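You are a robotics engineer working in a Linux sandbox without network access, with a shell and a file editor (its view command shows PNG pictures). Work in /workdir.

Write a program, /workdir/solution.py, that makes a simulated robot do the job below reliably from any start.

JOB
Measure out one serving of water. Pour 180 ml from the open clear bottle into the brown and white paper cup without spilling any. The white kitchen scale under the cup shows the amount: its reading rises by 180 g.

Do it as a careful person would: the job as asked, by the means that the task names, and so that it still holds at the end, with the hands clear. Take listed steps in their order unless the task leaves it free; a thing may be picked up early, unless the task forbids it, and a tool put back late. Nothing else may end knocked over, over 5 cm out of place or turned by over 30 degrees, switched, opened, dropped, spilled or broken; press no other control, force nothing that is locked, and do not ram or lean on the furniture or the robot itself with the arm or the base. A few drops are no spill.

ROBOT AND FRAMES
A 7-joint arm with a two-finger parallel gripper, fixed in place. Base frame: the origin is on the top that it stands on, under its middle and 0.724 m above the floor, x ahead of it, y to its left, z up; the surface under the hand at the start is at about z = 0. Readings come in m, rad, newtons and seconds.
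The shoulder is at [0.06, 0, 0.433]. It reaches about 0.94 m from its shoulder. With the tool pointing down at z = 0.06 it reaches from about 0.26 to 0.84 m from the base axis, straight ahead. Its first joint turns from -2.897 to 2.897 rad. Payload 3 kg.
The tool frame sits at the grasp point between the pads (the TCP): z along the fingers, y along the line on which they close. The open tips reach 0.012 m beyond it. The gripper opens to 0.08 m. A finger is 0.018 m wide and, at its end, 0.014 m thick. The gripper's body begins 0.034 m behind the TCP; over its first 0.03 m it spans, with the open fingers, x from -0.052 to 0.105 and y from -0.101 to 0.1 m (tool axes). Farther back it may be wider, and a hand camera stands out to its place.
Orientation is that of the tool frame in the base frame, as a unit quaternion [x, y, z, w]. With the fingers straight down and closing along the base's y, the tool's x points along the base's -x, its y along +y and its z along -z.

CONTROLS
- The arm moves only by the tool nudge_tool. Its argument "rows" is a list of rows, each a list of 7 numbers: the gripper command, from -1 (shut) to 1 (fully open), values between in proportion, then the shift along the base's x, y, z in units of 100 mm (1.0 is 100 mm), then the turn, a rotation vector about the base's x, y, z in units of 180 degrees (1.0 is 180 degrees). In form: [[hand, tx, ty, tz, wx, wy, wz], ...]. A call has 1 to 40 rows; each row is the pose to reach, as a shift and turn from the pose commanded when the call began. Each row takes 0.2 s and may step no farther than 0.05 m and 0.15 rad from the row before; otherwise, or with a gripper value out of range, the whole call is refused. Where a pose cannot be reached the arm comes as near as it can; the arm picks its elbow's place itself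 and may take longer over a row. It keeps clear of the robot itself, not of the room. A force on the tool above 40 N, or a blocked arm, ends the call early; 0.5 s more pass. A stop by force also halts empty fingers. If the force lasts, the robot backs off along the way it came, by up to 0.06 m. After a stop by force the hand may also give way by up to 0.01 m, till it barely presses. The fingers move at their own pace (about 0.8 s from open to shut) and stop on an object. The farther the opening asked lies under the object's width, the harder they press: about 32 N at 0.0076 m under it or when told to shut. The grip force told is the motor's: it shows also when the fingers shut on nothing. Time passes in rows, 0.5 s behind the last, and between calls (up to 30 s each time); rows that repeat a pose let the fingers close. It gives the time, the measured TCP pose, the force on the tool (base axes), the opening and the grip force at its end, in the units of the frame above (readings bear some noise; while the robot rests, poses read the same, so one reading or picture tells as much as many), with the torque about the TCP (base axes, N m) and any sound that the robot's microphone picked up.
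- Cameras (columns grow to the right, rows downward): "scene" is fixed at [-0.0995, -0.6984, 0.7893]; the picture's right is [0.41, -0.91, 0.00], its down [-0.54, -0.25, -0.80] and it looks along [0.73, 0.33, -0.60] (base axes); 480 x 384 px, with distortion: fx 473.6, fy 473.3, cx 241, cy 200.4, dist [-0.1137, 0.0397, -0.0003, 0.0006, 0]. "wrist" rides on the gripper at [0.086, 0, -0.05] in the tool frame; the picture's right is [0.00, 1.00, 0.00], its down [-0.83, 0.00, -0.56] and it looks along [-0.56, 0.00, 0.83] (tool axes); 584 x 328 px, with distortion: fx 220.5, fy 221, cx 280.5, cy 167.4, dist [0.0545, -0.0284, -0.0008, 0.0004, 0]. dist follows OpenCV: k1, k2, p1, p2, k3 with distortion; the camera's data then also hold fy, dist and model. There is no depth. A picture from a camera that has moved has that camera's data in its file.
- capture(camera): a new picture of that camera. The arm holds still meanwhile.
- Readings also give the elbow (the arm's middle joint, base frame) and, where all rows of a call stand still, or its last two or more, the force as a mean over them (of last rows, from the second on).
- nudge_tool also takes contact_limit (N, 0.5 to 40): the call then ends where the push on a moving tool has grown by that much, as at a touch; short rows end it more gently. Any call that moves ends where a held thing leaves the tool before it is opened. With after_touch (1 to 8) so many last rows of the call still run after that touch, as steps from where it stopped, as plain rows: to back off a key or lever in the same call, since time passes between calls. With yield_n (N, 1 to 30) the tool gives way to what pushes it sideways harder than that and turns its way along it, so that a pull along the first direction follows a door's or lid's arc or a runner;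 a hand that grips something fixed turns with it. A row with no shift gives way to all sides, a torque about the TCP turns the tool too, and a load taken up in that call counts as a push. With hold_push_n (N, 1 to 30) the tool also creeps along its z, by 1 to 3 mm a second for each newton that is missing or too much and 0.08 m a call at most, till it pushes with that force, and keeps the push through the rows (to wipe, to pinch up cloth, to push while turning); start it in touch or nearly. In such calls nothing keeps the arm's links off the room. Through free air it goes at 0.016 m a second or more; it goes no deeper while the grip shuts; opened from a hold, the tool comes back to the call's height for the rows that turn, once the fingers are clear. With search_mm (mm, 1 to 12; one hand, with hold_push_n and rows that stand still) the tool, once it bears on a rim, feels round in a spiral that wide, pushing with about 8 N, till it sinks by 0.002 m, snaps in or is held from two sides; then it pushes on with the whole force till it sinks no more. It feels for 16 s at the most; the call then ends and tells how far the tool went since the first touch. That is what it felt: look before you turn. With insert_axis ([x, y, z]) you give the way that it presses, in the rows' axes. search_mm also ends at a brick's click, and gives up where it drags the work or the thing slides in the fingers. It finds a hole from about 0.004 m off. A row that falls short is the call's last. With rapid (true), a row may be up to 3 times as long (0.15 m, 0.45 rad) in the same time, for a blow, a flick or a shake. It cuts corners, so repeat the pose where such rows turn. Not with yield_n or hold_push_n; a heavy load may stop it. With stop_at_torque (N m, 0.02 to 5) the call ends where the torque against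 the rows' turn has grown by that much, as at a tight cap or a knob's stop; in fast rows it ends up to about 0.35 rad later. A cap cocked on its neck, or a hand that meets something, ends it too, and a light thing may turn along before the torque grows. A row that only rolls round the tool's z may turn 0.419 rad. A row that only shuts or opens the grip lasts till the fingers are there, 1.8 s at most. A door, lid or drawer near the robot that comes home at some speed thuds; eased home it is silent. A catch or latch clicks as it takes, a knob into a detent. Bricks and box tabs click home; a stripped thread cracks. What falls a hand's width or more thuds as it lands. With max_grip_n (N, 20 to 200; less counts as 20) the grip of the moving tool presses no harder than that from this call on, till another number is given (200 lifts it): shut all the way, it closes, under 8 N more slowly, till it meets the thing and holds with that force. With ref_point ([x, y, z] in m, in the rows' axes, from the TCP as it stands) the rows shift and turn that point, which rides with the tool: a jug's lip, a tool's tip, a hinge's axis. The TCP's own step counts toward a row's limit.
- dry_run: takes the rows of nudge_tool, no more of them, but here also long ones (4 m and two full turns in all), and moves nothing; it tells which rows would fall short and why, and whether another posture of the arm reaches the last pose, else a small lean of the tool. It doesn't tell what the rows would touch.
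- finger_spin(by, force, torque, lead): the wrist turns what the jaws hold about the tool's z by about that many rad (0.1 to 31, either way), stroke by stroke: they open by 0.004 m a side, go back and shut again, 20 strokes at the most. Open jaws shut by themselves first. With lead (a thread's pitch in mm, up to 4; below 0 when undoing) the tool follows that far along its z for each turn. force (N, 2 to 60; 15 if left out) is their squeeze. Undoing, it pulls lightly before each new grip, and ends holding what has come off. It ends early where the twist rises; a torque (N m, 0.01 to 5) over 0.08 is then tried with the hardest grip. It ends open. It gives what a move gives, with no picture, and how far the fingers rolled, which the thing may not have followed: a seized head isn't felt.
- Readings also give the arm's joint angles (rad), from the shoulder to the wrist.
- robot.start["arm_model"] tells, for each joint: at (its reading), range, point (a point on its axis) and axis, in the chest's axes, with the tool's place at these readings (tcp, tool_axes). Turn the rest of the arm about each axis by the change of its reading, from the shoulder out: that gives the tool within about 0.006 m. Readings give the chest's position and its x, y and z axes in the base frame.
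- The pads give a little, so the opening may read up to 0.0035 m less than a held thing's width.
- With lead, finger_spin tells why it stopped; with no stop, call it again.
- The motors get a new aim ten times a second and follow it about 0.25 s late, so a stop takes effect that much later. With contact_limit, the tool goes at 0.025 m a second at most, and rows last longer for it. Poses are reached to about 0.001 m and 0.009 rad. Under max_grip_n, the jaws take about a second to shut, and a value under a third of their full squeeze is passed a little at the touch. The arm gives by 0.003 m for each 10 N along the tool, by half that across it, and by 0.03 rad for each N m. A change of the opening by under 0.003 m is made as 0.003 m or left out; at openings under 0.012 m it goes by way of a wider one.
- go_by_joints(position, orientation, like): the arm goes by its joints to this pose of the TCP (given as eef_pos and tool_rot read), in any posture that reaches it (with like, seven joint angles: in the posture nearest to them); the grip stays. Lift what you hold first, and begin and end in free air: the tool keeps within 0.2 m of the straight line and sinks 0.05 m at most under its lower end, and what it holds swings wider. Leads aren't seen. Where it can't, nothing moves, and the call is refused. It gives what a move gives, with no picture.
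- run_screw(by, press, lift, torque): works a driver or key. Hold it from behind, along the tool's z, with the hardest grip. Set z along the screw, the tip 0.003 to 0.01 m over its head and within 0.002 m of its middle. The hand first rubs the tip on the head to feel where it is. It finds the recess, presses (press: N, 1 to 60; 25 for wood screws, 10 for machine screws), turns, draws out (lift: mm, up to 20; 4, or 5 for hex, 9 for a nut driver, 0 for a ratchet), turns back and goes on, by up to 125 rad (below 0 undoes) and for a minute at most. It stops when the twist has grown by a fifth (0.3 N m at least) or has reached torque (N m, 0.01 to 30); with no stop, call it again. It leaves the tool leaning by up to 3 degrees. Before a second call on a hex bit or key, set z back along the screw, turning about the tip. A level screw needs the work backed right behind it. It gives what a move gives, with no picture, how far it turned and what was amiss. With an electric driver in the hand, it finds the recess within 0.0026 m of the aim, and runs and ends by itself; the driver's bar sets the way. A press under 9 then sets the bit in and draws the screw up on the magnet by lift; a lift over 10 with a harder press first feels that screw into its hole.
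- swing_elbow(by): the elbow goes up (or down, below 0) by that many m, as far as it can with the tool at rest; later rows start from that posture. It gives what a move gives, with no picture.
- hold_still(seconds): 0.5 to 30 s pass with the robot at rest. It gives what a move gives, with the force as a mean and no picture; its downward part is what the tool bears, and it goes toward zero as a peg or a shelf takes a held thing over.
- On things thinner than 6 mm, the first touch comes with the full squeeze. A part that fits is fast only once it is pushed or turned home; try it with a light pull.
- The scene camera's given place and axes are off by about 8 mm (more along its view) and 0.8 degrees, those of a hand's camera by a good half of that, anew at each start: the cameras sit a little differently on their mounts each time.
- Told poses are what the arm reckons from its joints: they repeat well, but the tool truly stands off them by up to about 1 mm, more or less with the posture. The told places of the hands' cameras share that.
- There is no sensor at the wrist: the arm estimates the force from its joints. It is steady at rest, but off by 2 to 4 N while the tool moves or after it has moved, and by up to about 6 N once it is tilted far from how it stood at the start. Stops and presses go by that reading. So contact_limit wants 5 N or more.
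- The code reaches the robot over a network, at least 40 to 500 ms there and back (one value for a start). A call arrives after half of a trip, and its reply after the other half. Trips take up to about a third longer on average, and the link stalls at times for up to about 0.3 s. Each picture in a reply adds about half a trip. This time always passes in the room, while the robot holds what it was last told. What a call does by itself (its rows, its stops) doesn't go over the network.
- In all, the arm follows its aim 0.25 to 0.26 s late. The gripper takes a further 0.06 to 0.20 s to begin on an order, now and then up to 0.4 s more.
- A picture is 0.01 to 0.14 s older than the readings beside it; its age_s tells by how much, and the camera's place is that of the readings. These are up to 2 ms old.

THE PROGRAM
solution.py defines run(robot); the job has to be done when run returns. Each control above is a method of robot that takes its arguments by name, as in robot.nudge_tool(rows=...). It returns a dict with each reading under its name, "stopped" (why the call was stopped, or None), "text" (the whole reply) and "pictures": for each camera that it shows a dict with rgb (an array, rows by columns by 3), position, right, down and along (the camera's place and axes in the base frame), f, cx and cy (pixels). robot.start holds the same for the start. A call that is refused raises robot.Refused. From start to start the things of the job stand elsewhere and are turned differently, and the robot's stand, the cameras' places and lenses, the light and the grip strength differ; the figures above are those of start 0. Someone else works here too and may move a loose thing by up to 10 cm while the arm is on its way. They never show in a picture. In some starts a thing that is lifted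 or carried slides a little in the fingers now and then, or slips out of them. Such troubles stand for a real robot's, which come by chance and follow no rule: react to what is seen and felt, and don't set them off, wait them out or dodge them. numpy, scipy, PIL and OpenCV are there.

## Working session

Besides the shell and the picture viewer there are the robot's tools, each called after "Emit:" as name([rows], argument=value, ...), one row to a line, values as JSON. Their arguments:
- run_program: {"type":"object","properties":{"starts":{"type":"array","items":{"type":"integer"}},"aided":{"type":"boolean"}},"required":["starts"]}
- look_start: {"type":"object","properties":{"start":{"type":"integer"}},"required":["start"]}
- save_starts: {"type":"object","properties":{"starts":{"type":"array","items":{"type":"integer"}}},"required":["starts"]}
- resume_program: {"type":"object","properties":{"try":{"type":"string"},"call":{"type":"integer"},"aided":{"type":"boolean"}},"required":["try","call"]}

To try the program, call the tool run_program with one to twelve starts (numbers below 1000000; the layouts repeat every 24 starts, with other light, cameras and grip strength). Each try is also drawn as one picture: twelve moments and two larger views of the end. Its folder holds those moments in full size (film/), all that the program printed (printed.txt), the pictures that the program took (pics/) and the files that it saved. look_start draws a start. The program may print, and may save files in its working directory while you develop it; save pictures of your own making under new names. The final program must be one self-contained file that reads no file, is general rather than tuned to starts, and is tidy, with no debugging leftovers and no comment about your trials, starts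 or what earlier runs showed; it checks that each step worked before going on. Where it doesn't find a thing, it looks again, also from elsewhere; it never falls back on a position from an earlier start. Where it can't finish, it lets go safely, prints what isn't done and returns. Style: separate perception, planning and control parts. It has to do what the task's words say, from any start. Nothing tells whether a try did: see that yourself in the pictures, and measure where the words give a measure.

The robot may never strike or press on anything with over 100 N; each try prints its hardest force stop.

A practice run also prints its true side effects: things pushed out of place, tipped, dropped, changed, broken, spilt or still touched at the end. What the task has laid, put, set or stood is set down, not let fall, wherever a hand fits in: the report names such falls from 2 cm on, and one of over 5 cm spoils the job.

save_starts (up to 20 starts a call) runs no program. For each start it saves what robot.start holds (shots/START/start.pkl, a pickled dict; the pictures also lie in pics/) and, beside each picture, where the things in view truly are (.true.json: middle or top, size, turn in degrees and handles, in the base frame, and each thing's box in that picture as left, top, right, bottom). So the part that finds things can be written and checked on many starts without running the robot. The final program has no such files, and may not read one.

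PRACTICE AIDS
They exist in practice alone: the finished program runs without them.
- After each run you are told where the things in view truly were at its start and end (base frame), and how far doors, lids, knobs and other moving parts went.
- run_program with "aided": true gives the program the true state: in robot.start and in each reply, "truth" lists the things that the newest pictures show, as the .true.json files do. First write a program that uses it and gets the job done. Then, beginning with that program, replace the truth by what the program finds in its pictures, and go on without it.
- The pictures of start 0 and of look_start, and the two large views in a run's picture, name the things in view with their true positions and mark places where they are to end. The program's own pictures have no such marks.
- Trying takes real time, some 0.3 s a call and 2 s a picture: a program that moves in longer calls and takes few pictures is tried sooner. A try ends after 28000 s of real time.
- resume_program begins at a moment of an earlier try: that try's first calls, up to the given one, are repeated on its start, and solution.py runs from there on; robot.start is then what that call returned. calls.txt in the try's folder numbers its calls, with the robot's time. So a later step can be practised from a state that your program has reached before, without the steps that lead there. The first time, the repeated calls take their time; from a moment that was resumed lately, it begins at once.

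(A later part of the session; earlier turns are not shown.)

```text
t 15.7 err [ 0.0002  0.0009 -0.0004] [0.   0.   0.38] q [0.204, 0.827, -0.262, 2.525, -1.731, 1.407, 0.22] None [] F [-1.7, -3.6, 1.1] [-0.09, -0.17, 0.45] 0.08
t 17.5 err [-0.0005 -0.0005  0.0005] [ 0.05  0.06 -0.26] q [0.265, 0.103, -0.426, 2.861, -1.857, 1.473, -0.169] None [] F [0.7, -3.6, 0.5] [0.07, -0.09, 0.25] 0.08
t 22.1 err [0.0003 0.0003 0.0008] [ 0.   -0.   -0.22] q [-0.058, 1.44, -1.232, 1.504, -2.862, 0.667, 1.031] None [] F [-0.8, -1.5, 1.0] [-0.06, 0.19, 0.48] 0.08
t 23.2 err [0.0005 0.0014 0.0368] [ 21.85 -78.71   0.18] q [0.003, 1.721, -1.447, 1.477, -2.864, 0.579, 1.278] None [] F [0.6, -1.3, 0.1] [-0.3, 0.12, 0.35] 0.08
t 24.1 err [0.0009 0.0015 0.1259] [ 21.59 -78.2    0.29] q [0.005, 1.724, -1.447, 1.475, -2.862, 0.578, 1.271] None [] F [1.0, -1.3, 0.7] [-0.2, 0.05, 0.35] 0.08
   pic 38.0 1.3 [ 0.369 -0.276  0.107] [ 0.659 -0.647  0.074]

start 11: the program ran to its end; ended at 27 s after 18 calls; force stops 0; side effects: none; picture: runs/006_start11/film.png
truly, at the start (base frame, m): water bottle middle [0.422, -0.464, 0.107], turned 160.0 degrees; paper cup middle [0.659, -0.647, 0.074], turned -45.0 degrees; reversi disc middle [0.465, -0.106, 0.057], turned 96.0 degrees; reversi disc middle [0.435, -0.079, 0.057], turned 22.0 degrees; reversi disc middle [0.498, -0.136, 0.057], turned 133.0 degrees; reversi disc middle [0.406, -0.047, 0.057], turned -15.0 degrees; reversi disc middle [0.496, -0.079, 0.057], turned 59.0 degrees; reversi disc middle [0.527, -0.108, 0.057], turned -32.0 degrees; reversi disc middle [0.465, -0.045, 0.057], turned -89.0 degrees; reversi disc middle [0.374, -0.019, 0.057], turned -126.0 degrees; reversi disc middle [0.434, -0.017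, 0.057], turned 160.0 degrees; reversi disc middle [0.525, -0.048, 0.057], turned -52.0 degrees; reversi disc middle [0.494, -0.019, 0.057], turned -163.0 degrees; reversi disc middle [0.556, -0.075, 0.057], turned -69.0 degrees; reversi disc middle [0.406, 0.01, 0.057], turned 86.0 degrees; reversi disc middle [0.466, 0.011, 0.057], turned 12.0 degrees
truly, at the end (base frame, m): water bottle middle [0.422, -0.464, 0.107], turned 160.0 degrees; paper cup middle [0.659, -0.647, 0.074], turned -45.0 degrees; kitchen scale middle [0.647, -0.66, 0.009], turned -45.0 degrees; kitchen scale tare button middle [0.625, -0.76, 0.019], slid to -0.0 (shut 0.0, open 0.002); lid middle [0.799, -0.827, 0.007], turned -45.0 degrees; tablet middle [0.682, -0.317, 0.077], turned -73.0 degrees
truly, parts that move: tablet volume minus key slides from 0 (shut) to 1 (open) mm: -0 at the start, -0 to -0 on the way, -0 at the end; kitchen scale tare button slides from 0 (shut) to 2 (open) mm: -0 at the start, -0 to -0 on the way, -0 at the end
t 2.0 err [-0.0004 -0.0008 -0.0005] [-0.07  0.11 -0.12] q [-0.733, -0.44, -0.152, 2.655, -0.072, 0.75, -0.049] None [] F [0.0, 1.4, 0.0] [0.13, 0.1, -0.11] 0.08
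   pic 2.7 2.6 [ 0.422 -0.464  0.107] [ 0.659 -0.647  0.074]
t 4.6 err [0.0001 0.0005 0.0007] [0.   0.   0.24] q [-0.75, 0.419, -0.244, 1.635, 0.112, 1.1, -0.454] None [] F [-1.7, -1.4, 0.5] [0.15, -0.01, -0.09] 0.08
   pic 7.9 2.1 [ 0.422 -0.464  0.107] [ 0.659 -0.647  0.074]
alpha -15 [ 0.12  0.2  -0.86  2.6  -2.66  1.13 -0.05]
t 10.1 err [-0.0002 -0.0002 -0.0005] [ 0.07 -0.04 -0.18] q [0.094, 0.194, -0.836, 2.594, -2.658, 1.133, -0.058] None [] F [-2.8, -1.6, 8.3] [1.15, -0.21, 0.41] 0.08
t 11.6 err [ 0.      0.0003 -0.0002] [-0.18  0.02  0.29] q [0.075, 0.452, -0.761, 2.55, -2.595, 1.203, 0.133] None [] F [-1.4, -0.7, 6.7] [0.88, -0.15, 0.17] 0.08
   pic 21.7 2.4 [ 0.422 -0.464  0.107] [ 0.659 -0.647  0.074]
alpha -15 [ 0.12  0.2  -0.86  2.6  -2.66  1.13 -0.05]
t 13.4 err [0.     0.0003 0.    ] [ 0.27 -0.18 -0.12] q [0.075, 0.447, -0.761, 2.546, -2.587, 1.19, 0.129] None [] F [-2.3, -1.4, 5.8] [0.84, -0.18, 0.1] 0.08
t 15.5 err [-0.0001 -0.0001  0.0001] [-0.22 -0.05 -0.25] q [-0.07, 0.956, -0.506, 2.314, -2.4, 1.337, 0.339] None [] F [-1.4, -1.7, 7.3] [1.02, -0.28, 0.18] 0.08
   pic 30.1 3.8 [ 0.422 -0.464  0.107] [ 0.659 -0.647  0.074]
t 17.4 err [ 0.0001 -0.0008  0.    ] [-0.02  0.4   0.4 ] q [-0.113, 0.988, -0.536, 2.22, -2.456, 1.274, 0.326] None [] F [-3.4, 0.2, 5.9] [0.81, -0.17, 0.22] 0.08
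   pic 36.3 2.1 [ 0.422 -0.464  0.107] [ 0.659 -0.647  0.074]
t 19.1 err [0.0004 0.0007 0.0003] [ 0.2  -0.13 -0.18] q [-0.079, 0.96, -0.515, 2.292, -2.416, 1.312, 0.34] None [] F [-0.2, -1.0, 6.6] [1.18, -0.39, -0.04] 0.08
t 21.1 err [ 0.      0.0003 -0.0001] [-0.05  0.22 -0.12] q [0.101, 0.403, -0.817, 2.534, -2.618, 1.148, 0.093] None [] F [-1.9, -0.7, 6.6] [1.02, -0.33, 0.07] 0.08
t 23.8 err [-0.0003 -0.0004  0.0005] [ 0.07 -0.22  0.29] q [-0.056, 1.456, -1.243, 1.508, -2.861, 0.677, 1.051] None [] F [-1.7, -0.7, 7.2] [0.91, -0.01, 0.19] 0.08
t 25.1 err [0.0003 0.0009 0.0363] [ 21.66 -78.48   0.35] q [0.003, 1.724, -1.447, 1.477, -2.861, 0.585, 1.272] None [] F [-1.9, -0.4, 5.9] [0.82, -0.01, 0.21] 0.08
t 26.1 err [1.000e-04 8.000e-04 1.253e-01] [ 21.24 -78.26   0.74] q [0.003, 1.731, -1.45, 1.475, -2.847, 0.583, 1.26] None [] F [-2.6, 0.5, 6.8] [0.9, -0.03, 0.13] 0.08
   pic 48.2 1.2 [ 0.422 -0.464  0.107] [ 0.659 -0.647  0.074]

start 14: the program ran to its end; ended at 25 s after 18 calls; force stops 0; side effects: none; picture: runs/006_start14/film.png
truly, at the start (base frame, m): water bottle middle [0.33, -0.323, 0.107], turned 138.0 degrees; paper cup middle [0.659, -0.647, 0.074], turned -45.0 degrees; reversi disc middle [0.527, -0.108, 0.057], turned -32.0 degrees; reversi disc middle [0.556, -0.075, 0.057], turned -69.0 degrees; reversi disc middle [0.496, -0.079, 0.057], turned 59.0 degrees; reversi disc middle [0.525, -0.048, 0.057], turned -52.0 degrees; reversi disc middle [0.498, -0.136, 0.057], turned 133.0 degrees; reversi disc middle [0.465, -0.106, 0.057], turned 96.0 degrees; reversi disc middle [0.586, -0.047, 0.057], turned -106.0 degrees; reversi disc middle [0.554, -0.021, 0.057], turned -143.0 degrees; reversi disc middle [0.465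, -0.045, 0.057], turned -89.0 degrees; reversi disc middle [0.494, -0.019, 0.057], turned -163.0 degrees; reversi disc middle [0.435, -0.079, 0.057], turned 22.0 degrees; reversi disc middle [0.527, 0.011, 0.057], turned 49.0 degrees; reversi disc middle [0.612, -0.02, 0.057], turned -180.0 degrees; reversi disc middle [0.583, 0.006, 0.057], turned 143.0 degrees
truly, at the end (base frame, m): water bottle middle [0.33, -0.323, 0.107], turned 138.0 degrees; paper cup middle [0.659, -0.647, 0.074], turned -45.0 degrees; kitchen scale tare button middle [0.625, -0.76, 0.019], slid to -0.0 (shut 0.0, open 0.002); kitchen scale middle [0.647, -0.66, 0.009], turned -45.0 degrees; hand gel cap middle [0.593, -0.368, 0.081], turned -25.0 degrees; lid middle [0.799, -0.827, 0.007], turned -45.0 degrees; tablet middle [0.682, -0.317, 0.077], turned -73.0 degrees
truly, parts that move: kitchen scale tare button slides from 0 (shut) to 2 (open) mm: -0 at the start, -0 to -0 on the way, -0 at the end
t 2.2 err [-0.     -0.0002  0.0003] [-0.09 -0.26 -0.25] q [-0.429, -0.485, -0.457, 2.649, -0.276, 0.771, 0.105] None [] F [-0.5, -0.3, -0.1] [-0.06, -0.1, -0.03] 0.0801
   pic 1.9 1.2 [ 0.33  -0.323  0.107] [ 0.659 -0.647  0.074]
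t 4.4 err [ 0.0001 -0.0002 -0.0009] [0.18 0.19 0.13] q [-0.475, 0.478, -0.581, 1.627, 0.283, 1.126, -0.553] None [] F [-0.2, 1.9, 1.5] [-0.16, -0.03, -0.16] 0.0801
   pic 4.8 1.2 [ 0.33  -0.323  0.107] [ 0.659 -0.647  0.074]
alpha -40 [ 0.07 -0.08 -0.38  2.9  -1.87  1.51 -0.31]
t 8.9 err [0.0002 0.     0.0002] [0.   0.   0.11] q [0.021, -0.077, -0.326, 2.902, -1.868, 1.501, -0.304] None [] F [-1.1, 0.7, -0.8] [-0.75, 0.02, 0.11] 0.0801
t 10.2 err [-0.0002 -0.0005 -0.0001] [0.06 0.06 0.05] q [0.031, 0.202, -0.305, 2.822, -1.827, 1.482, -0.105] None [] F [0.0, 2.0, 0.9] [-0.56, 0.09, 0.01] 0.0801
   pic 12.6 1.5 [ 0.33  -0.323  0.107] [ 0.659 -0.647  0.074]
alpha -40 [ 0.07 -0.08 -0.38  2.9  -1.87  1.51 -0.31]
t 11.7 err [ 0.0001  0.0005 -0.0001] [0.   0.   0.11] q [0.033, 0.199, -0.304, 2.822, -1.826, 1.48, -0.108] None [] F [0.0, 1.4, -0.1] [-0.66, 0.02, -0.05] 0.0801
t 13.6 err [-0.0006  0.0003  0.    ] [-0.06 -0.06 -0.06] q [0.033, 0.82, -0.23, 2.52, -1.723, 1.431, 0.209] None [] F [0.6, 0.1, -0.7] [-0.57, 0.13, -0.13] 0.0801
   pic 18.7 1.4 [ 0.33  -0.323  0.107] [ 0.659 -0.647  0.074]
t 15.4 err [ 0.0003 -0.0001  0.    ] [ 0.    0.   -0.12] q [-0.007, 0.836, -0.293, 2.491, -1.81, 1.395, 0.206] None [] F [-0.5, -0.1, -2.0] [-0.67, 0.29, 0.09] 0.0801
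   pic 22.1 2.3 [ 0.33  -0.323  0.107] [ 0.659 -0.647  0.074]
t 16.8 err [-0.0001 -0.0003  0.0002] [0.   0.   0.11] q [0.026, 0.824, -0.253, 2.513, -1.749, 1.417, 0.208] None [] F [0.9, 0.7, -2.7] [-0.87, 0.11, -0.3] 0.0801
t 18.7 err [-0.0003  0.0003 -0.0011] [ 0.11 -0.   -0.01] q [0.093, 0.119, -0.41, 2.843, -1.871, 1.466, -0.168] None [] F [0.5, 0.7, -3.0] [-0.7, 0.25, -0.19] 0.0801
t 22.5 err [ 0.0004 -0.      0.0005] [ 0.   -0.18 -0.15] q [-0.058, 1.442, -1.232, 1.504, -2.854, 0.67, 1.026] None [] F [-2.0, 0.3, -0.9] [-0.54, 0.27, 0.17] 0.0801
t 23.6 err [0.0006 0.0003 0.0372] [ 21.34 -78.63   0.08] q [0.0, 1.721, -1.447, 1.47, -2.859, 0.572, 1.267] None [] F [-0.9, 1.1, -0.9] [-0.6, 0.21, -0.08] 0.0801
t 24.5 err [0.0006 0.0006 0.126 ] [ 21.24 -78.     0.12] q [0.0, 1.723, -1.447, 1.468, -2.862, 0.569, 1.262] None [] F [-0.5, 1.1, -0.6] [-0.63, 0.33, -0.1] 0.0801
   pic 38.5 1.3 [ 0.33  -0.323  0.107] [ 0.659 -0.647  0.074]

start 18: the program ran to its end; ended at 17 s after 14 calls; force stops 0; side effects: none; picture: runs/006_start18/film.png
truly, at the start (base frame, m): water bottle middle [0.519, -0.584, 0.107], turned -16.0 degrees; paper cup middle [0.659, -0.647, 0.074], turned -45.0 degrees; reversi disc middle [0.435, -0.079, 0.057], turned 22.0 degrees; reversi disc middle [0.465, -0.106, 0.057], turned 96.0 degrees; reversi disc middle [0.406, -0.047, 0.057], turned -15.0 degrees; reversi disc middle [0.498, -0.136, 0.057], turned 133.0 degrees; reversi disc middle [0.374, -0.019, 0.057], turned -126.0 degrees; reversi disc middle [0.465, -0.045, 0.057], turned -89.0 degrees; reversi disc middle [0.496, -0.079, 0.057], turned 59.0 degrees; reversi disc middle [0.434, -0.017, 0.057], turned 160.0 degrees; reversi disc middle [0.527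, -0.108, 0.057], turned -32.0 degrees; reversi disc middle [0.406, 0.01, 0.057], turned 86.0 degrees; reversi disc middle [0.347, 0.01, 0.057], turned 123.0 degrees; reversi disc middle [0.494, -0.019, 0.057], turned -163.0 degrees; reversi disc middle [0.525, -0.048, 0.057], turned -52.0 degrees; reversi disc middle [0.466, 0.011, 0.057], turned 12.0 degrees
truly, at the end (base frame, m): water bottle middle [0.519, -0.584, 0.107], turned -16.0 degrees; paper cup middle [0.659, -0.647, 0.074], turned -45.0 degrees; hand gel cap middle [0.593, -0.368, 0.081], turned -25.0 degrees; kitchen scale middle [0.647, -0.66, 0.009], turned -45.0 degrees; hand gel bottle middle [0.593, -0.368, 0.04], turned -25.0 degrees; kitchen scale tare button middle [0.625, -0.76, 0.019], slid to -0.0 (shut 0.0, open 0.002); tablet middle [0.682, -0.317, 0.077], turned -73.0 degrees; tablet stand middle [0.683, -0.317, 0.051], turned -73.0 degrees
truly, parts that move: kitchen scale tare button slides from 0 (shut) to 2 (open) mm: -0 at the start, -0 to -0 on the way, -0 at the end; bell plunger slides from 0 (shut) to 5 (open) mm: -0 at the start, -0 to -0 on the way, -0 at the end
t 1.8 err [-0.0001 -0.0005 -0.0006] [-0.04 -0.16 -0.25] q [-0.737, -0.442, -0.148, 2.656, -0.066, 0.747, -0.052] None [] F [0.2, 2.1, -1.0] [-0.22, 0.11, 0.11] 0.08
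   pic 2.9 1.6 [ 0.519 -0.584  0.107] [ 0.659 -0.647  0.074]
t 3.6 err [ 0.0003 -0.0003  0.0007] [0.35 0.37 0.38] q [-0.756, 0.426, -0.239, 1.625, 0.108, 1.114, -0.454] None [] F [0.7, 0.8, 1.2] [-0.05, 0.06, 0.03] 0.08
   pic 7.1 1.5 [ 0.519 -0.584  0.107] [ 0.659 -0.647  0.074]
alpha -10 [-0.1   0.61 -0.78  2.06 -2.77  0.86  0.18]
t 8.7 err [-0.0001  0.0004 -0.0002] [ 0.15  0.1  -0.08] q [-0.117, 0.597, -0.754, 2.058, -2.773, 0.859, 0.166] None [] F [-1.0, 2.1, -1.1] [0.14, -0.34, 0.03] 0.08
t 9.6 err [ 0.0003 -0.0008  0.    ] [-0.35 -0.26 -0.11] q [-0.161, 0.74, -0.691, 2.03, -2.723, 0.956, 0.222] None [] F [-1.1, 3.6, -0.9] [0.02, -0.19, 0.14] 0.08
   pic 18.2 1.9 [ 0.519 -0.584  0.107] [ 0.659 -0.647  0.074]
alpha -10 [-0.1   0.61 -0.78  2.06 -2.77  0.86  0.18]
t 10.8 err [-0.0002  0.0011  0.0002] [0.37 0.15 0.  ] q [-0.159, 0.731, -0.693, 2.033, -2.731, 0.939, 0.218] None [] F [-1.2, 2.9, -0.8] [0.03, -0.22, -0.02] 0.08
t 12.6 err [ 0.0005 -0.0007 -0.0004] [-0.14  0.08  0.21] q [-0.271, 1.11, -0.545, 1.834, -2.604, 1.103, 0.281] None [] F [-1.8, 1.3, -1.6] [-0.06, -0.31, 0.14] 0.08
   pic 24.4 1.5 [ 0.519 -0.584  0.107] [ 0.659 -0.647  0.074]
t 13.8 err [-0.0006 -0.0004  0.0005] [-0.1   0.15  0.25] q [-0.325, 1.159, -0.548, 1.696, -2.618, 1.028, 0.262] None [] F [-1.7, 2.2, -2.1] [-0.06, -0.15, 0.1] 0.08
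   pic 27.7 1.9 [ 0.519 -0.584  0.107] [ 0.659 -0.647  0.074]
t 14.9 err [0.0001 0.001  0.0006] [-0.24 -0.24 -0.22] q [-0.279, 1.122, -0.545, 1.801, -2.594, 1.086, 0.276] None [] F [-0.8, 0.3, -1.8] [-0.05, -0.33, 0.04] 0.08
t 16.7 err [-0.0006 -0.0007 -0.0003] [ 0.35  0.26 -0.11] q [-0.159, 0.714, -0.716, 2.0, -2.747, 0.89, 0.213] None [] F [-0.1, 2.2, -1.9] [-0.05, -0.37, -0.04] 0.08

start 20: the program ran to its end; ended at 19 s after 14 calls; force stops 0; side effects: none; picture: runs/006_start20/film.png
truly, at the start (base frame, m): water bottle middle [0.74, 0.057, 0.107], turned -4.0 degrees; paper cup middle [0.974, 0.008, 0.074], turned 0.0 degrees; reversi disc middle [0.499, 0.255, 0.057], turned 178.0 degrees; reversi disc middle [0.454, 0.254, 0.057], turned 141.0 degrees; reversi disc middle [0.413, 0.251, 0.057], turned 67.0 degrees; reversi disc middle [0.499, 0.296, 0.057], turned 13.0 degrees; reversi disc middle [0.457, 0.295, 0.057], turned 104.0 degrees; reversi disc middle [0.37, 0.254, 0.057], turned 30.0 degrees; reversi disc middle [0.411, 0.297, 0.057], turned -44.0 degrees; reversi disc middle [0.497, 0.34, 0.057], turned -24.0 degrees; hand gel cap middle [0.73, 0.158, 0.081], turned 20.0 degrees; reversi disc middle [0.455, 0.337, 0.057], turned -7.0 degrees; reversi disc middle [0.369, 0.295, 0.057], turned -155.0 degrees; reversi disc middle [0.328, 0.251, 0.057], turned -81.0 degrees; reversi disc middle [0.413, 0.336, 0.057], turned -118.0 degrees; reversi disc middle [0.33, 0.294, 0.057], turned 131.0 degrees
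truly, at the end (base frame, m): water bottle middle [0.74, 0.057, 0.107], turned -4.0 degrees; paper cup middle [0.974, 0.008, 0.074], turned 0.0 degrees; hand gel cap middle [0.73, 0.158, 0.081], turned 20.0 degrees; hand gel bottle middle [0.73, 0.158, 0.04], turned 20.0 degrees; tablet middle [0.756, 0.258, 0.077], turned -28.0 degrees; tablet stand middle [0.757, 0.259, 0.051], turned -28.0 degrees; reversi disc middle [0.499, 0.255, 0.057], turned 178.0 degrees; kitchen scale middle [0.974, -0.01, 0.009], turned 0.0 degrees; reversi disc middle [0.499, 0.296, 0.057], turned 13.0 degrees; reversi disc middle [0.454, 0.254, 0.057], turned 141.0 degrees; reversi disc middle [0.457, 0.295, 0.057], turned 104.0 degrees; reversi disc middle [0.497, 0.34, 0.057], turned -24.0 degrees; reversi disc middle [0.413, 0.251, 0.057], turned 67.0 degrees; bell plunger middle [0.95, 0.34, 0.059], slid to -0.0 (shut 0.0, open 0.005); reversi disc middle [0.455, 0.337, 0.057], turned -7.0 degrees; kitchen scale tare button middle [1.029, -0.096, 0.019], slid to -0.0 (shut 0.0, open 0.002)
truly, parts that move: bell plunger slides from 0 (shut) to 5 (open) mm: -0 at the start, -0 to -0 on the way, -0 at the end; kitchen scale tare button slides from 0 (shut) to 2 (open) mm: -0 at the start, -0 to -0 on the way, -0 at the end; tablet volume plus key slides from 0 (shut) to 1 (open) mm: -0 at the start, -0 to -0 on the way, -0 at the end; tablet volume minus key slides from 0 (shut) to 1 (open) mm: -0 at the start, -0 to -0 on the way, -0 at the end
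t 1.6 err [-0.0005 -0.0001  0.    ] [-0.03 -0.21 -0.13] q [0.122, -0.511, -0.115, 2.712, -0.084, 0.761, 0.066] None [] F [1.4, 1.5, 0.1] [0.16, 0.51, -0.16] 0.0801
   pic 1.9 2.1 [0.74  0.057 0.107] [0.974 0.008 0.074]
t 3.7 err [ 0.0008 -0.0002  0.    ] [0.2  0.25 0.47] q [0.079, 0.349, -0.22, 1.74, 0.089, 1.066, -0.387] None [] F [1.0, 0.3, 0.7] [0.08, 0.44, -0.04] 0.0801
   pic 6.6 2.1 [0.74  0.057 0.107] [0.974 0.008 0.074]
alpha -10 [ 1.    0.47 -0.84  2.28 -2.78  0.96  0.15]
t 9.1 err [-0.0001  0.0003  0.0002] [-0.   -0.08  0.35] q [0.955, 0.445, -0.791, 2.288, -2.794, 0.974, 0.124] None [] F [0.8, 0.0, 0.7] [0.01, 0.39, 0.25] 0.0801
t 10.4 err [-0.0003 -0.0003 -0.0004] [-0.    0.   -0.31] q [0.915, 0.62, -0.721, 2.255, -2.726, 1.058, 0.211] None [] F [-0.3, 2.0, -0.4] [0.0, 0.21, -0.13] 0.0801
   pic 21.0 2.3 [0.74  0.057 0.107] [0.974 0.008 0.074]
alpha -10 [ 1.    0.47 -0.84  2.28 -2.78  0.96  0.15]
t 11.9 err [-0.0003 -0.0001 -0.0001] [ 0.08  0.08 -0.22] q [0.915, 0.62, -0.721, 2.255, -2.726, 1.056, 0.211] None [] F [0.2, 2.0, -0.3] [0.01, 0.23, -0.13] 0.0801
t 13.8 err [ 0.001  -0.0005  0.0002] [ 0.08 -0.    0.1 ] q [0.775, 1.025, -0.524, 2.056, -2.595, 1.229, 0.312] None [] F [1.5, 1.1, 0.3] [0.04, 0.33, -0.16] 0.0801
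   pic 28.5 2.6 [0.74  0.057 0.107] [0.974 0.008 0.074]
t 15.3 err [-0.0004 -0.0001  0.0001] [0.08 0.08 0.1 ] q [0.726, 1.063, -0.531, 1.939, -2.618, 1.161, 0.297] None [] F [0.4, 3.3, -2.0] [-0.12, 0.14, -0.23] 0.0801
   pic 33.2 3.2 [0.74  0.057 0.107] [0.974 0.008 0.074]
t 16.6 err [0.0001 0.0002 0.0002] [-0.25 -0.23  0.1 ] q [0.775, 1.044, -0.536, 2.025, -2.594, 1.211, 0.312] None [] F [1.5, 1.0, -2.2] [-0.13, -0.07, -0.03] 0.0801
t 18.4 err [-0.0002  0.0004 -0.0003] [ 0.01  0.32 -0.31] q [0.901, 0.574, -0.728, 2.234, -2.752, 1.011, 0.178] None [] F [1.2, 1.1, -3.0] [-0.18, 0.04, 0.0] 0.0801

start 22: the program ran to its end; ended at 19 s after 14 calls; force stops 0; side effects: none; picture: runs/006_start22/film.png
truly, at the start (base frame, m): water bottle middle [0.748, 0.079, 0.107], turned 96.0 degrees; paper cup middle [0.974, 0.008, 0.074], turned 0.0 degrees; reversi disc middle [0.454, 0.254, 0.057], turned 141.0 degrees; reversi disc middle [0.499, 0.255, 0.057], turned 178.0 degrees; reversi disc middle [0.413, 0.251, 0.057], turned 67.0 degrees; reversi disc middle [0.37, 0.254, 0.057], turned 30.0 degrees; reversi disc middle [0.457, 0.295, 0.057], turned 104.0 degrees; reversi disc middle [0.499, 0.296, 0.057], turned 13.0 degrees; reversi disc middle [0.411, 0.297, 0.057], turned -44.0 degrees; reversi disc middle [0.328, 0.251, 0.057], turned -81.0 degrees; reversi disc middle [0.369, 0.295, 0.057], turned -155.0 degrees; reversi disc middle [0.455, 0.337, 0.057], turned -7.0 degrees; reversi disc middle [0.413, 0.336, 0.057], turned -118.0 degrees; reversi disc middle [0.497, 0.34, 0.057], turned -24.0 degrees; reversi disc middle [0.33, 0.294, 0.057], turned 131.0 degrees; reversi disc middle [0.289, 0.252, 0.057], turned 168.0 degrees
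truly, at the end (base frame, m): water bottle middle [0.748, 0.079, 0.107], turned 96.0 degrees; paper cup middle [0.974, 0.008, 0.074], turned 0.0 degrees; hand gel cap middle [0.73, 0.158, 0.081], turned 20.0 degrees; hand gel bottle middle [0.73, 0.158, 0.04], turned 20.0 degrees; tablet middle [0.756, 0.258, 0.077], turned -28.0 degrees; tablet stand middle [0.757, 0.259, 0.051], turned -28.0 degrees; reversi disc middle [0.499, 0.255, 0.057], turned 178.0 degrees; reversi disc middle [0.499, 0.296, 0.057], turned 13.0 degrees; kitchen scale middle [0.974, -0.01, 0.009], turned 0.0 degrees; reversi disc middle [0.454, 0.254, 0.057], turned 141.0 degrees; reversi disc middle [0.457, 0.295, 0.057], turned 104.0 degrees; reversi disc middle [0.497, 0.34, 0.057], turned -24.0 degrees; bell plunger middle [0.95, 0.34, 0.059], slid to -0.0 (shut 0.0, open 0.005); reversi disc middle [0.413, 0.251, 0.057], turned 67.0 degrees; reversi disc middle [0.455, 0.337, 0.057], turned -7.0 degrees; reversi disc middle [0.498, 0.38, 0.057], turned -61.0 degrees
truly, parts that move: bell plunger slides from 0 (shut) to 5 (open) mm: -0 at the start, -0 to -0 on the way, -0 at the end; kitchen scale tare button slides from 0 (shut) to 2 (open) mm: -0 at the start, -0 to -0 on the way, -0 at the end; tablet power key slides from 0 (shut) to 1 (open) mm: -0 at the start, -0 to -0 on the way, -0 at the end; tablet volume plus key slides from 0 (shut) to 1 (open) mm: -0 at the start, -0 to -0 on the way, -0 at the end; tablet volume minus key slides from 0 (shut) to 1 (open) mm: -0 at the start, -0 to -0 on the way, -0 at the end
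t 1.4 err [ 0.0004 -0.0004  0.0004] [0.18 0.02 0.12] q [0.152, -0.51, -0.147, 2.707, -0.099, 0.768, 0.073] None [] F [-0.4, -1.3, 0.1] [0.16, 0.28, 0.01] 0.08
   pic 2.3 1.6 [0.748 0.079 0.107] [0.974 0.008 0.074]
t 3.5 err [-0.0002  0.0002 -0.0003] [-0.04  0.34  0.12] q [0.108, 0.347, -0.251, 1.745, 0.096, 1.065, -0.386] None [] F [-1.9, -0.2, -0.6] [0.05, -0.16, 0.02] 0.08
   pic 6.7 1.6 [0.748 0.079 0.107] [0.974 0.008 0.074]
alpha -10 [ 1.01  0.49 -0.82  2.25 -2.78  0.95  0.15]
t 9.0 err [-0.0001  0.0001  0.0003] [ 0.   -0.    0.05] q [0.958, 0.464, -0.771, 2.251, -2.789, 0.958, 0.122] None [] F [0.3, -0.6, -0.8] [0.1, -0.17, -0.02] 0.08
t 10.3 err [-0.0002 -0.0003 -0.0001] [-0.    0.   -0.11] q [0.923, 0.635, -0.709, 2.22, -2.737, 1.045, 0.211] None [] F [-0.1, -0.8, -0.2] [0.06, 0.0, 0.11] 0.08
   pic 19.4 2.0 [0.748 0.079 0.107] [0.974 0.008 0.074]
alpha -10 [ 1.01  0.49 -0.82  2.25 -2.78  0.95  0.15]
t 11.8 err [ 0.0008  0.0002 -0.0002] [-0.    0.    0.21] q [0.922, 0.637, -0.709, 2.217, -2.737, 1.042, 0.211] None [] F [0.2, -0.5, -0.7] [-0.01, -0.03, 0.03] 0.08
t 13.6 err [-0.0006 -0.0004  0.0004] [ 0.   -0.    0.05] q [0.805, 1.04, -0.532, 2.025, -2.59, 1.208, 0.311] None [] F [-0.5, -0.1, 0.4] [-0.04, 0.1, 0.05] 0.08
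   pic 26.5 1.7 [0.748 0.079 0.107] [0.974 0.008 0.074]
t 15.3 err [-0.     -0.     -0.0003] [-0.    0.    0.21] q [0.752, 1.084, -0.536, 1.897, -2.611, 1.138, 0.293] None [] F [-0.7, 0.6, -1.2] [-0.08, -0.11, -0.07] 0.08
   pic 30.4 2.3 [0.748 0.079 0.107] [0.974 0.008 0.074]
t 16.7 err [-0.0005  0.0009  0.0004] [ 0.   -0.   -0.44] q [0.791, 1.047, -0.531, 1.99, -2.588, 1.182, 0.297] None [] F [0.1, -0.1, -0.1] [0.07, 0.01, 0.01] 0.08
t 18.5 err [ 0.0001 -0.0006 -0.0005] [-0.07  0.33  0.13] q [0.925, 0.602, -0.733, 2.197, -2.763, 0.993, 0.197] None [] F [-1.2, -1.0, -0.2] [0.02, 0.07, -0.04] 0.08
```

```bash
cd /workdir; ls; ls dev runs; cat dev/head.py; cat dev/cam.py; cat dev/mos.py
```

```text
dev
pics
runs
shots
solution.py
start0
dev:
cam.py
explore2.py
explore3.py
explore_ik.py
fing.py
head.py
kin.py
mos.py

runs:
003_start0
004_start0
005_start7
006_start1
006_start10
006_start11
006_start14
006_start18
006_start2
006_start20
006_start22
006_start3
006_start4
006_start5
006_start9
import numpy as np, pickle, time
from scipy.spatial.transform import Rotation as Rot
class Arm:
    def __init__(s, start):
        m=start['arm_model']
        s.q0=np.array(m['at']); s.lim=np.array(m['range'])
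        C=np.array(start['chest axes']).T; c=np.array(start['chest position'])
        s.pt=np.array(m['point'])@C.T+c; s.ax=np.array(m['axis'])@C.T
        s.ax/=np.linalg.norm(s.ax,axis=1)[:,None]
        s.p0=C@np.array(m['tcp'])+c; s.R0=C@np.array(m['tool_axes']).T
    def fk(s,q):
        R=np.eye(3); t=np.zeros(3); pts=[]; axs=[]
        for i in range(7):
            pts.append(R@s.pt[i]+t); axs.append(R@s.ax[i])
            a=s.ax[i]; th=q[i]-s.q0[i]
            K=np.array([[0,-a[2],a[1]],[a[2],0,-a[0]],[-a[1],a[0],0]])
            Ri=np.eye(3)+np.sin(th)*K+(1-np.cos(th))*K@K
            t=t+R@(s.pt[i]-Ri@s.pt[i]); R=R@Ri
        return R@s.p0+t,R@s.R0,np.array(pts),np.array(axs)
    def ik(s,p,R,q,it=60,margin=0.05):
        q=np.array(q,float)
        for k in range(it):
            pp,RR,pts,axs=s.fk(q)
            e=np.r_[p-pp,0.3*Rot.from_matrix(R@RR.T).as_rotvec()]
            if np.linalg.norm(e)<2e-4: return q,True
            J=np.r_[np.cross(axs,pp-pts).T,0.3*axs.T]
            dq=J.T@np.linalg.solve(J@J.T+1e-4*np.eye(6),e)
            dq*=min(1,0.4/np.abs(dq).max())
            q=np.clip(q+dq,s.lim[:,0]+margin,s.lim[:,1]-margin)
        return q,False
d=np.radians
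def side(az):
    z=np.array([np.cos(az),np.sin(az),0]); x=np.array([0,0,1.]); return np.c_[x,np.cross(z,x),z]
def down(az):
    x=-np.array([np.cos(az),np.sin(az),0]); z=np.array([0,0,-1.]); return np.c_[x,np.cross(z,x),z]
def pitched(R,a): return R@Rot.from_rotvec([0,a,0]).as_matrix()
class Rb:
    def __init__(s,robot):
        s.r=robot; s.last=robot.start; s.hand=1.0; s.shots=[]
    def pose(s): return np.array(s.last['eef_pos']),Rot.from_quat(s.last['tool_rot']).as_matrix()
    def move(s,p,R,v=0.03,w=0.1,**kw):
        p0,R0=s.pose(); dp=np.array(p)-p0; rv=Rot.from_matrix(R@R0.T).as_rotvec()
        n=int(np.ceil(max(np.linalg.norm(dp)/v,np.linalg.norm(rv)/w,1)))
        rows=[[s.hand,*(dp*k/n*10),*(rv*k/n/np.pi)] for k in range(1,n+1)]
        s.last=s.r.nudge_tool(rows=rows,**kw); s.tell(p,R); return s.last
    def tell(s,p,R):
        p1,R1=s.pose()
        print('t',s.last['time'],'err',np.round(p1-p,4),np.round(np.degrees(Rot.from_matrix(R1@R.T).as_rotvec()),2),'q',s.last['joint angles'],s.last['stopped'],list(s.last.get('pictures',{})),'F',s.last['wrist_force'],s.last['wrist_torque'],s.last['width'])
    def joints(s,p,R,like):
        s.last=s.r.go_by_joints(position=list(map(float,p)),orientation=list(map(float,Rot.from_matrix(R).as_quat())),like=list(map(float,like))); s.tell(p,R)
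    def snap(s,cam='wrist'):
        r=s.r.capture(camera=cam); s.shots.append(r); pickle.dump(s.shots,open('shots.pkl','wb')); return r
Z=np.array([0,0,1.])
def pour_pose(lip,psi,phi,th,L,zo=0.004,r=0.012):
    dd=np.array([np.cos(psi),np.sin(psi),0]); ax=np.cross(Z,dd)
    T=Rot.from_rotvec(ax*th).as_matrix(); R=T@side(psi-np.pi/2+phi)
    return lip-T@(dd*r)-R@np.array([L,0,zo]),R
def path(rb,poses,**kw):
    p0,R0=rb.pose()
    rows=[[rb.hand,*((p-p0)*10),*(Rot.from_matrix(R@R0.T).as_rotvec()/np.pi)] for p,R in poses]
    rb.last=rb.r.nudge_tool(rows=rows,**kw); rb.tell(*poses[-1])
import numpy as np, cv2
class View:
    def __init__(s,p):
        s.rgb=np.asarray(p['rgb']); s.o=np.array(p['position'],float)
        s.R=np.array([p['right'],p['down'],p['along']],float)
        s.fx=p['f']; s.fy=p.get('fy',p['f']); s.cx=p['cx']; s.cy=p['cy']; s.k=np.array(p.get('dist',np.zeros(5)),float)
    def project(s,P):
        c=(np.asarray(P)-s.o)@s.R.T; z=np.maximum(c[...,2],1e-3); x=c[...,0]/z; y=c[...,1]/z
        r2=x*x+y*y; k1,k2,p1,p2,k3=s.k; f=1+r2*(k1+r2*(k2+r2*k3))
        return np.stack([s.fx*(x*f+2*p1*x*y+p2*(r2+2*x*x))+s.cx,s.fy*(y*f+p1*(r2+2*y*y)+2*p2*x*y)+s.cy],-1)
    def sample(s,P):
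        uv=s.project(P).astype(np.float32); return cv2.remap(s.rgb,uv[...,0],uv[...,1],cv2.INTER_CUBIC)
import sys,pickle,numpy as np,cv2
def mosaic(ims,cols,path,scale=1):
    h=max(i.shape[0] for i in ims); w=max(i.shape[1] for i in ims)
    rows=(len(ims)+cols-1)//cols; M=np.zeros((rows*h,cols*w,3),np.uint8)
    for k,i in enumerate(ims):
        if i.ndim==2: i=np.dstack([i]*3)
        M[k//cols*h:k//cols*h+i.shape[0],k%cols*w:k%cols*w+i.shape[1]]=i
    if scale!=1: M=cv2.resize(M,None,fx=scale,fy=scale,interpolation=cv2.INTER_CUBIC if scale>1 else cv2.INTER_AREA)
    cv2.imwrite(path,M[...,::-1])
```

```bash
cd /workdir; cat dev/fing.py; cat dev/explore3.py; sed -n '/^def run/,$p' solution.py
```

```text
import sys; sys.path.insert(0,'dev')
from mos import *; from cam import *
from scipy.spatial.transform import Rotation as Rot
from scipy.optimize import minimize
from scipy.ndimage import map_coordinates
np.set_printoptions(precision=2,suppress=True,linewidth=200)
Lp=np.array([(165,250.5),(190.5,250.5),(192,254),(191,258),(194.5,262),(196,269),(193.5,281),(187.7,288),(189,294),(183.7,310.5),(163.5,311),(149.5,288.5),(146.5,287.5)])
Rp=np.array([(402,250),(378,249.5),(375,254),(376,258),(372,262),(371,267),(374,280),(380.3,287),(378.5,293),(384.5,309.3),(405.5,309.7),(420,287),(423,286.5)])
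def toolview(s):
    v=View(s['pictures']['wrist']); R=Rot.from_quat(s['tool_rot']).as_matrix()
    v.o=R.T@(v.o-s['eef_pos']); v.R=v.R@R; return v
def back(v,px,x=0.005):
    K=np.array([[v.fx,0,v.cx],[0,v.fy,v.cy],[0,0,1]])
    n=cv2.undistortPoints(px.reshape(-1,1,2).astype(float),K,v.k).reshape(-1,2)
    r=np.c_[n,np.ones(len(n))]@v.R
    return v.o+r*((x-v.o[0])/r[:,0])[:,None]
S=[pickle.load(open(f'shots/{i}/start.pkl','rb')) for i in range(40)]
V=[toolview(s) for s in S]
def samples(poly):
    P=[];N=[]
    for a,b in zip(poly,np.roll(poly,-1,0)):
        n=max(1,int(np.linalg.norm(b-a)/0.001)); t=(np.arange(n)+.5)/n
        P.append(a+t[:,None]*(b-a)); e=(b-a)/np.linalg.norm(b-a); N.append(np.tile([0,-e[2],e[1]],(n,1)))
    P=np.vstack(P);N=np.vstack(N)
    if np.sum((P-P.mean(0))*N)<0: N=-N
    return P,N
def fit(v,poly):
    P,N=samples(poly); P=np.r_[P,P*[1,-1,1]]; N=np.r_[N,N*[1,-1,1]]
    g=cv2.GaussianBlur(np.sqrt(v.rgb.astype(np.float32).mean(2)),(0,0),0.8)
    def score(t,roll,w):
        import copy; u=copy.copy(v); u.R=Rot.from_rotvec([0,0,roll]).as_matrix()@v.R
        f=lambda Q:(lambda uv:map_coordinates(g,[uv[...,1],uv[...,0]],order=1,mode='nearest'))(u.project(Q-t[...,None,:]))
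        return np.clip(f(P+w*N)-f(P-w*N),-2,5).mean(-1)
    G=np.stack(np.meshgrid(*[np.arange(-.012,.0121,.001)]*3,indexing='ij'),-1).reshape(-1,3)
    t=G[np.argmax(score(G,0,0.001))]
    r=minimize(lambda x:-score(x[:3]*1e-3,x[3]*0.01,0.0006),np.r_[t*1e3,0],method='Nelder-Mead',options=dict(initial_simplex=np.r_[t*1e3,0]+np.r_[np.zeros((1,4)),np.eye(4)*.5],xatol=.01,fatol=1e-4))
    return r.x,-r.fun
v0=V[0]
import copy
def sym(x):
    v=copy.copy(v0); v.o=v0.o+[0,x[0],0]; v.R=Rot.from_rotvec([0,0,x[1]]).as_matrix()@v0.R
    return back(v,Lp),back(v,Rp)*[1,-1,1]
r=minimize(lambda x:np.sum((np.subtract(*sym(x*1e-3))*1e3)**2),[0,0]); print(r.x,r.fun)
poly=np.mean(sym(r.x*1e-3),0)
X=[]
for i,v in enumerate(V):
    x,s=fit(v,poly); X.append(np.r_[x,s,(v.o-[0.086,0,-0.05])*1e3])
X=np.array(X); print(X[:14]); print(X.mean(0),X.std(0)); print('true pos std',(X[:,:3]+X[:,5:]).std(0),(X[:,:3]+X[:,5:]).mean(0), 'min score',X[:,4].min())
print(poly*1e3)
pickle.dump((X,poly),open('/tmp/fing.pkl','wb'))
exec(open('dev/head.py').read())
np.set_printoptions(precision=2,suppress=True,linewidth=200)
s=pickle.load(open('shots/7/start.pkl','rb')); A=Arm(s)
Rc=np.array([[0,1,0],[-.83,0,-.56],[-.56,0,.83]])
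prof=np.array([[0,.032],[.127,.032],[.14,.030],[.16,.024],[.18,.0155],[.187,.0135],[.19,.0165],[.2,.016],[.201,.0135],[.213,.0135]])
def margins(c,p,R,L):
    cam=p+R@[0.086,0,-0.05]
    T=c+np.array([[x,-0.104+y,0.018] for x in (-0.028,0.009) for y in (-0.006,0.011)])
    t=np.linspace(0,1,100)[:,None,None]; ray=cam+(T-cam)*t
    rc=np.hypot(ray[...,0]-c[0],ray[...,1]-c[1])-np.interp(ray[...,2],[.018,.13],[.029,.045]); dz=ray[...,2]-.13
    mc=np.where(dz>0,np.hypot(np.maximum(rc,0),dz),rc).min()
    B=(ray-p)@R; zb=B[...,0]+0.213-L
    mb=(np.hypot(B[...,1],B[...,2]-0.004)-np.interp(zb,*prof.T)).min()
    cc=((T-cam)@R)@Rc.T; uv=np.c_[280+220*cc[:,0]/cc[:,2],167+220*cc[:,1]/cc[:,2]]
    return mc,mb,uv.min(0)
c=np.array([0.974,0.008,0])
for h in (0.118,0.11):
 for back,lat in ((0.018,0),(0.024,0.0),(0.022,0.008)):
  print('h',h,'back',back,'lat',lat)
  for psi in (45,52,60,67):
    line=''
    for phi in (5,15,25,35):
        q=np.array([0.1,1.2,-0.3,1.1,-2,0.5,-2.1]); okall=True; q4=9; M=[]
        dd=np.array([np.cos(d(psi)),np.sin(d(psi)),0])
        for th in (80,90,102):
            p,R=pour_pose(c-back*dd+lat*np.cross(Z,dd)+0.15*Z,d(psi),d(phi),d(th),0.213-h)
            q,ok=A.ik(p,R,q); okall&=ok; q4=min(q4,q[3]); m=margins(c,p,R,0.213-h); M.append([m[0]*1e3,m[1]*1e3,*m[2]])
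        M=np.min(M,0)
        line+=f' | phi{phi} {"ok" if okall else "--"} {q4:.2f} c{M[0]:.0f} b{M[1]:.0f} uv{M[2]:.0f},{M[3]:.0f}'
    print(psi,line)
def run(robot):
    A=Arm(robot.start); rb=Rb(robot)
    T={t['name']:np.array(t['centre']) for t in robot.start['truth']}
    t0=time.time()
    def snap():
        t1=time.time(); r=rb.snap(); T.update({t['name']:np.array(t['centre']) for t in r['truth']}); print('   pic',round(t1-t0,1),round(time.time()-t1,1),T.get('water bottle'),T.get('paper cup'))
        r['reading']=rb.last
    c=T['paper cup']*[1,1,0]; az=np.arctan2(c[1],c[0]); u=np.array([np.cos(az),np.sin(az),0]); n=np.array([-u[1],u[0],0]); az0=az
    h=0.117
    rb.move(0.46*u+0.40*Z,pitched(down(az),d(-10)),v=0.045,w=0.14); snap()
    rb.move(0.70*u-0.08*n+0.38*Z,down(az+0.2),v=0.045,w=0.14); snap()
    b=T['water bottle']*[1,1,0]; az,a,R,q=plan(A,b,h)
    rb.joints(b-0.04*a+0.33*Z,R,q)
    rb.move(b-0.04*a+0.27*Z,R); snap()
    for k in range(3):
        b=T['water bottle']*[1,1,0]; az,a,R,q=plan(A,b,h)
        rb.move(b-0.04*a+0.27*Z,R)
        rb.move(b-0.04*a+h*Z,R); snap()
        if np.linalg.norm(T['water bottle'][:2]-b[:2])<0.005: break
        rb.move(b-0.04*a+0.27*Z,R)
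    rb.move(b-0.004*a+h*Z,R,v=0.012); snap()
    rb.move(b-0.03*a+h*Z,R,v=0.015);rb.move(b-0.03*a+0.29*Z,R)
    c=T['paper cup']*[1,1,0]
    psi=az0+d(60); phi=d(22); dd=np.array([np.cos(psi),np.sin(psi),0]); L=0.213-h
    p,R=pour_pose(c-0.025*dd+0.007*np.cross(Z,dd)+0.15*Z,psi,phi,d(88),L)
    if np.linalg.norm(b-c)>0.27:
        rb.move(p*[1,1,0]+0.29*Z,side(psi-np.pi/2+phi)); rb.move(p*[1,1,0]+0.25*Z,R); rb.move(p,R); snap()
    pickle.dump(rb.shots,open('shots.pkl','wb'))
```

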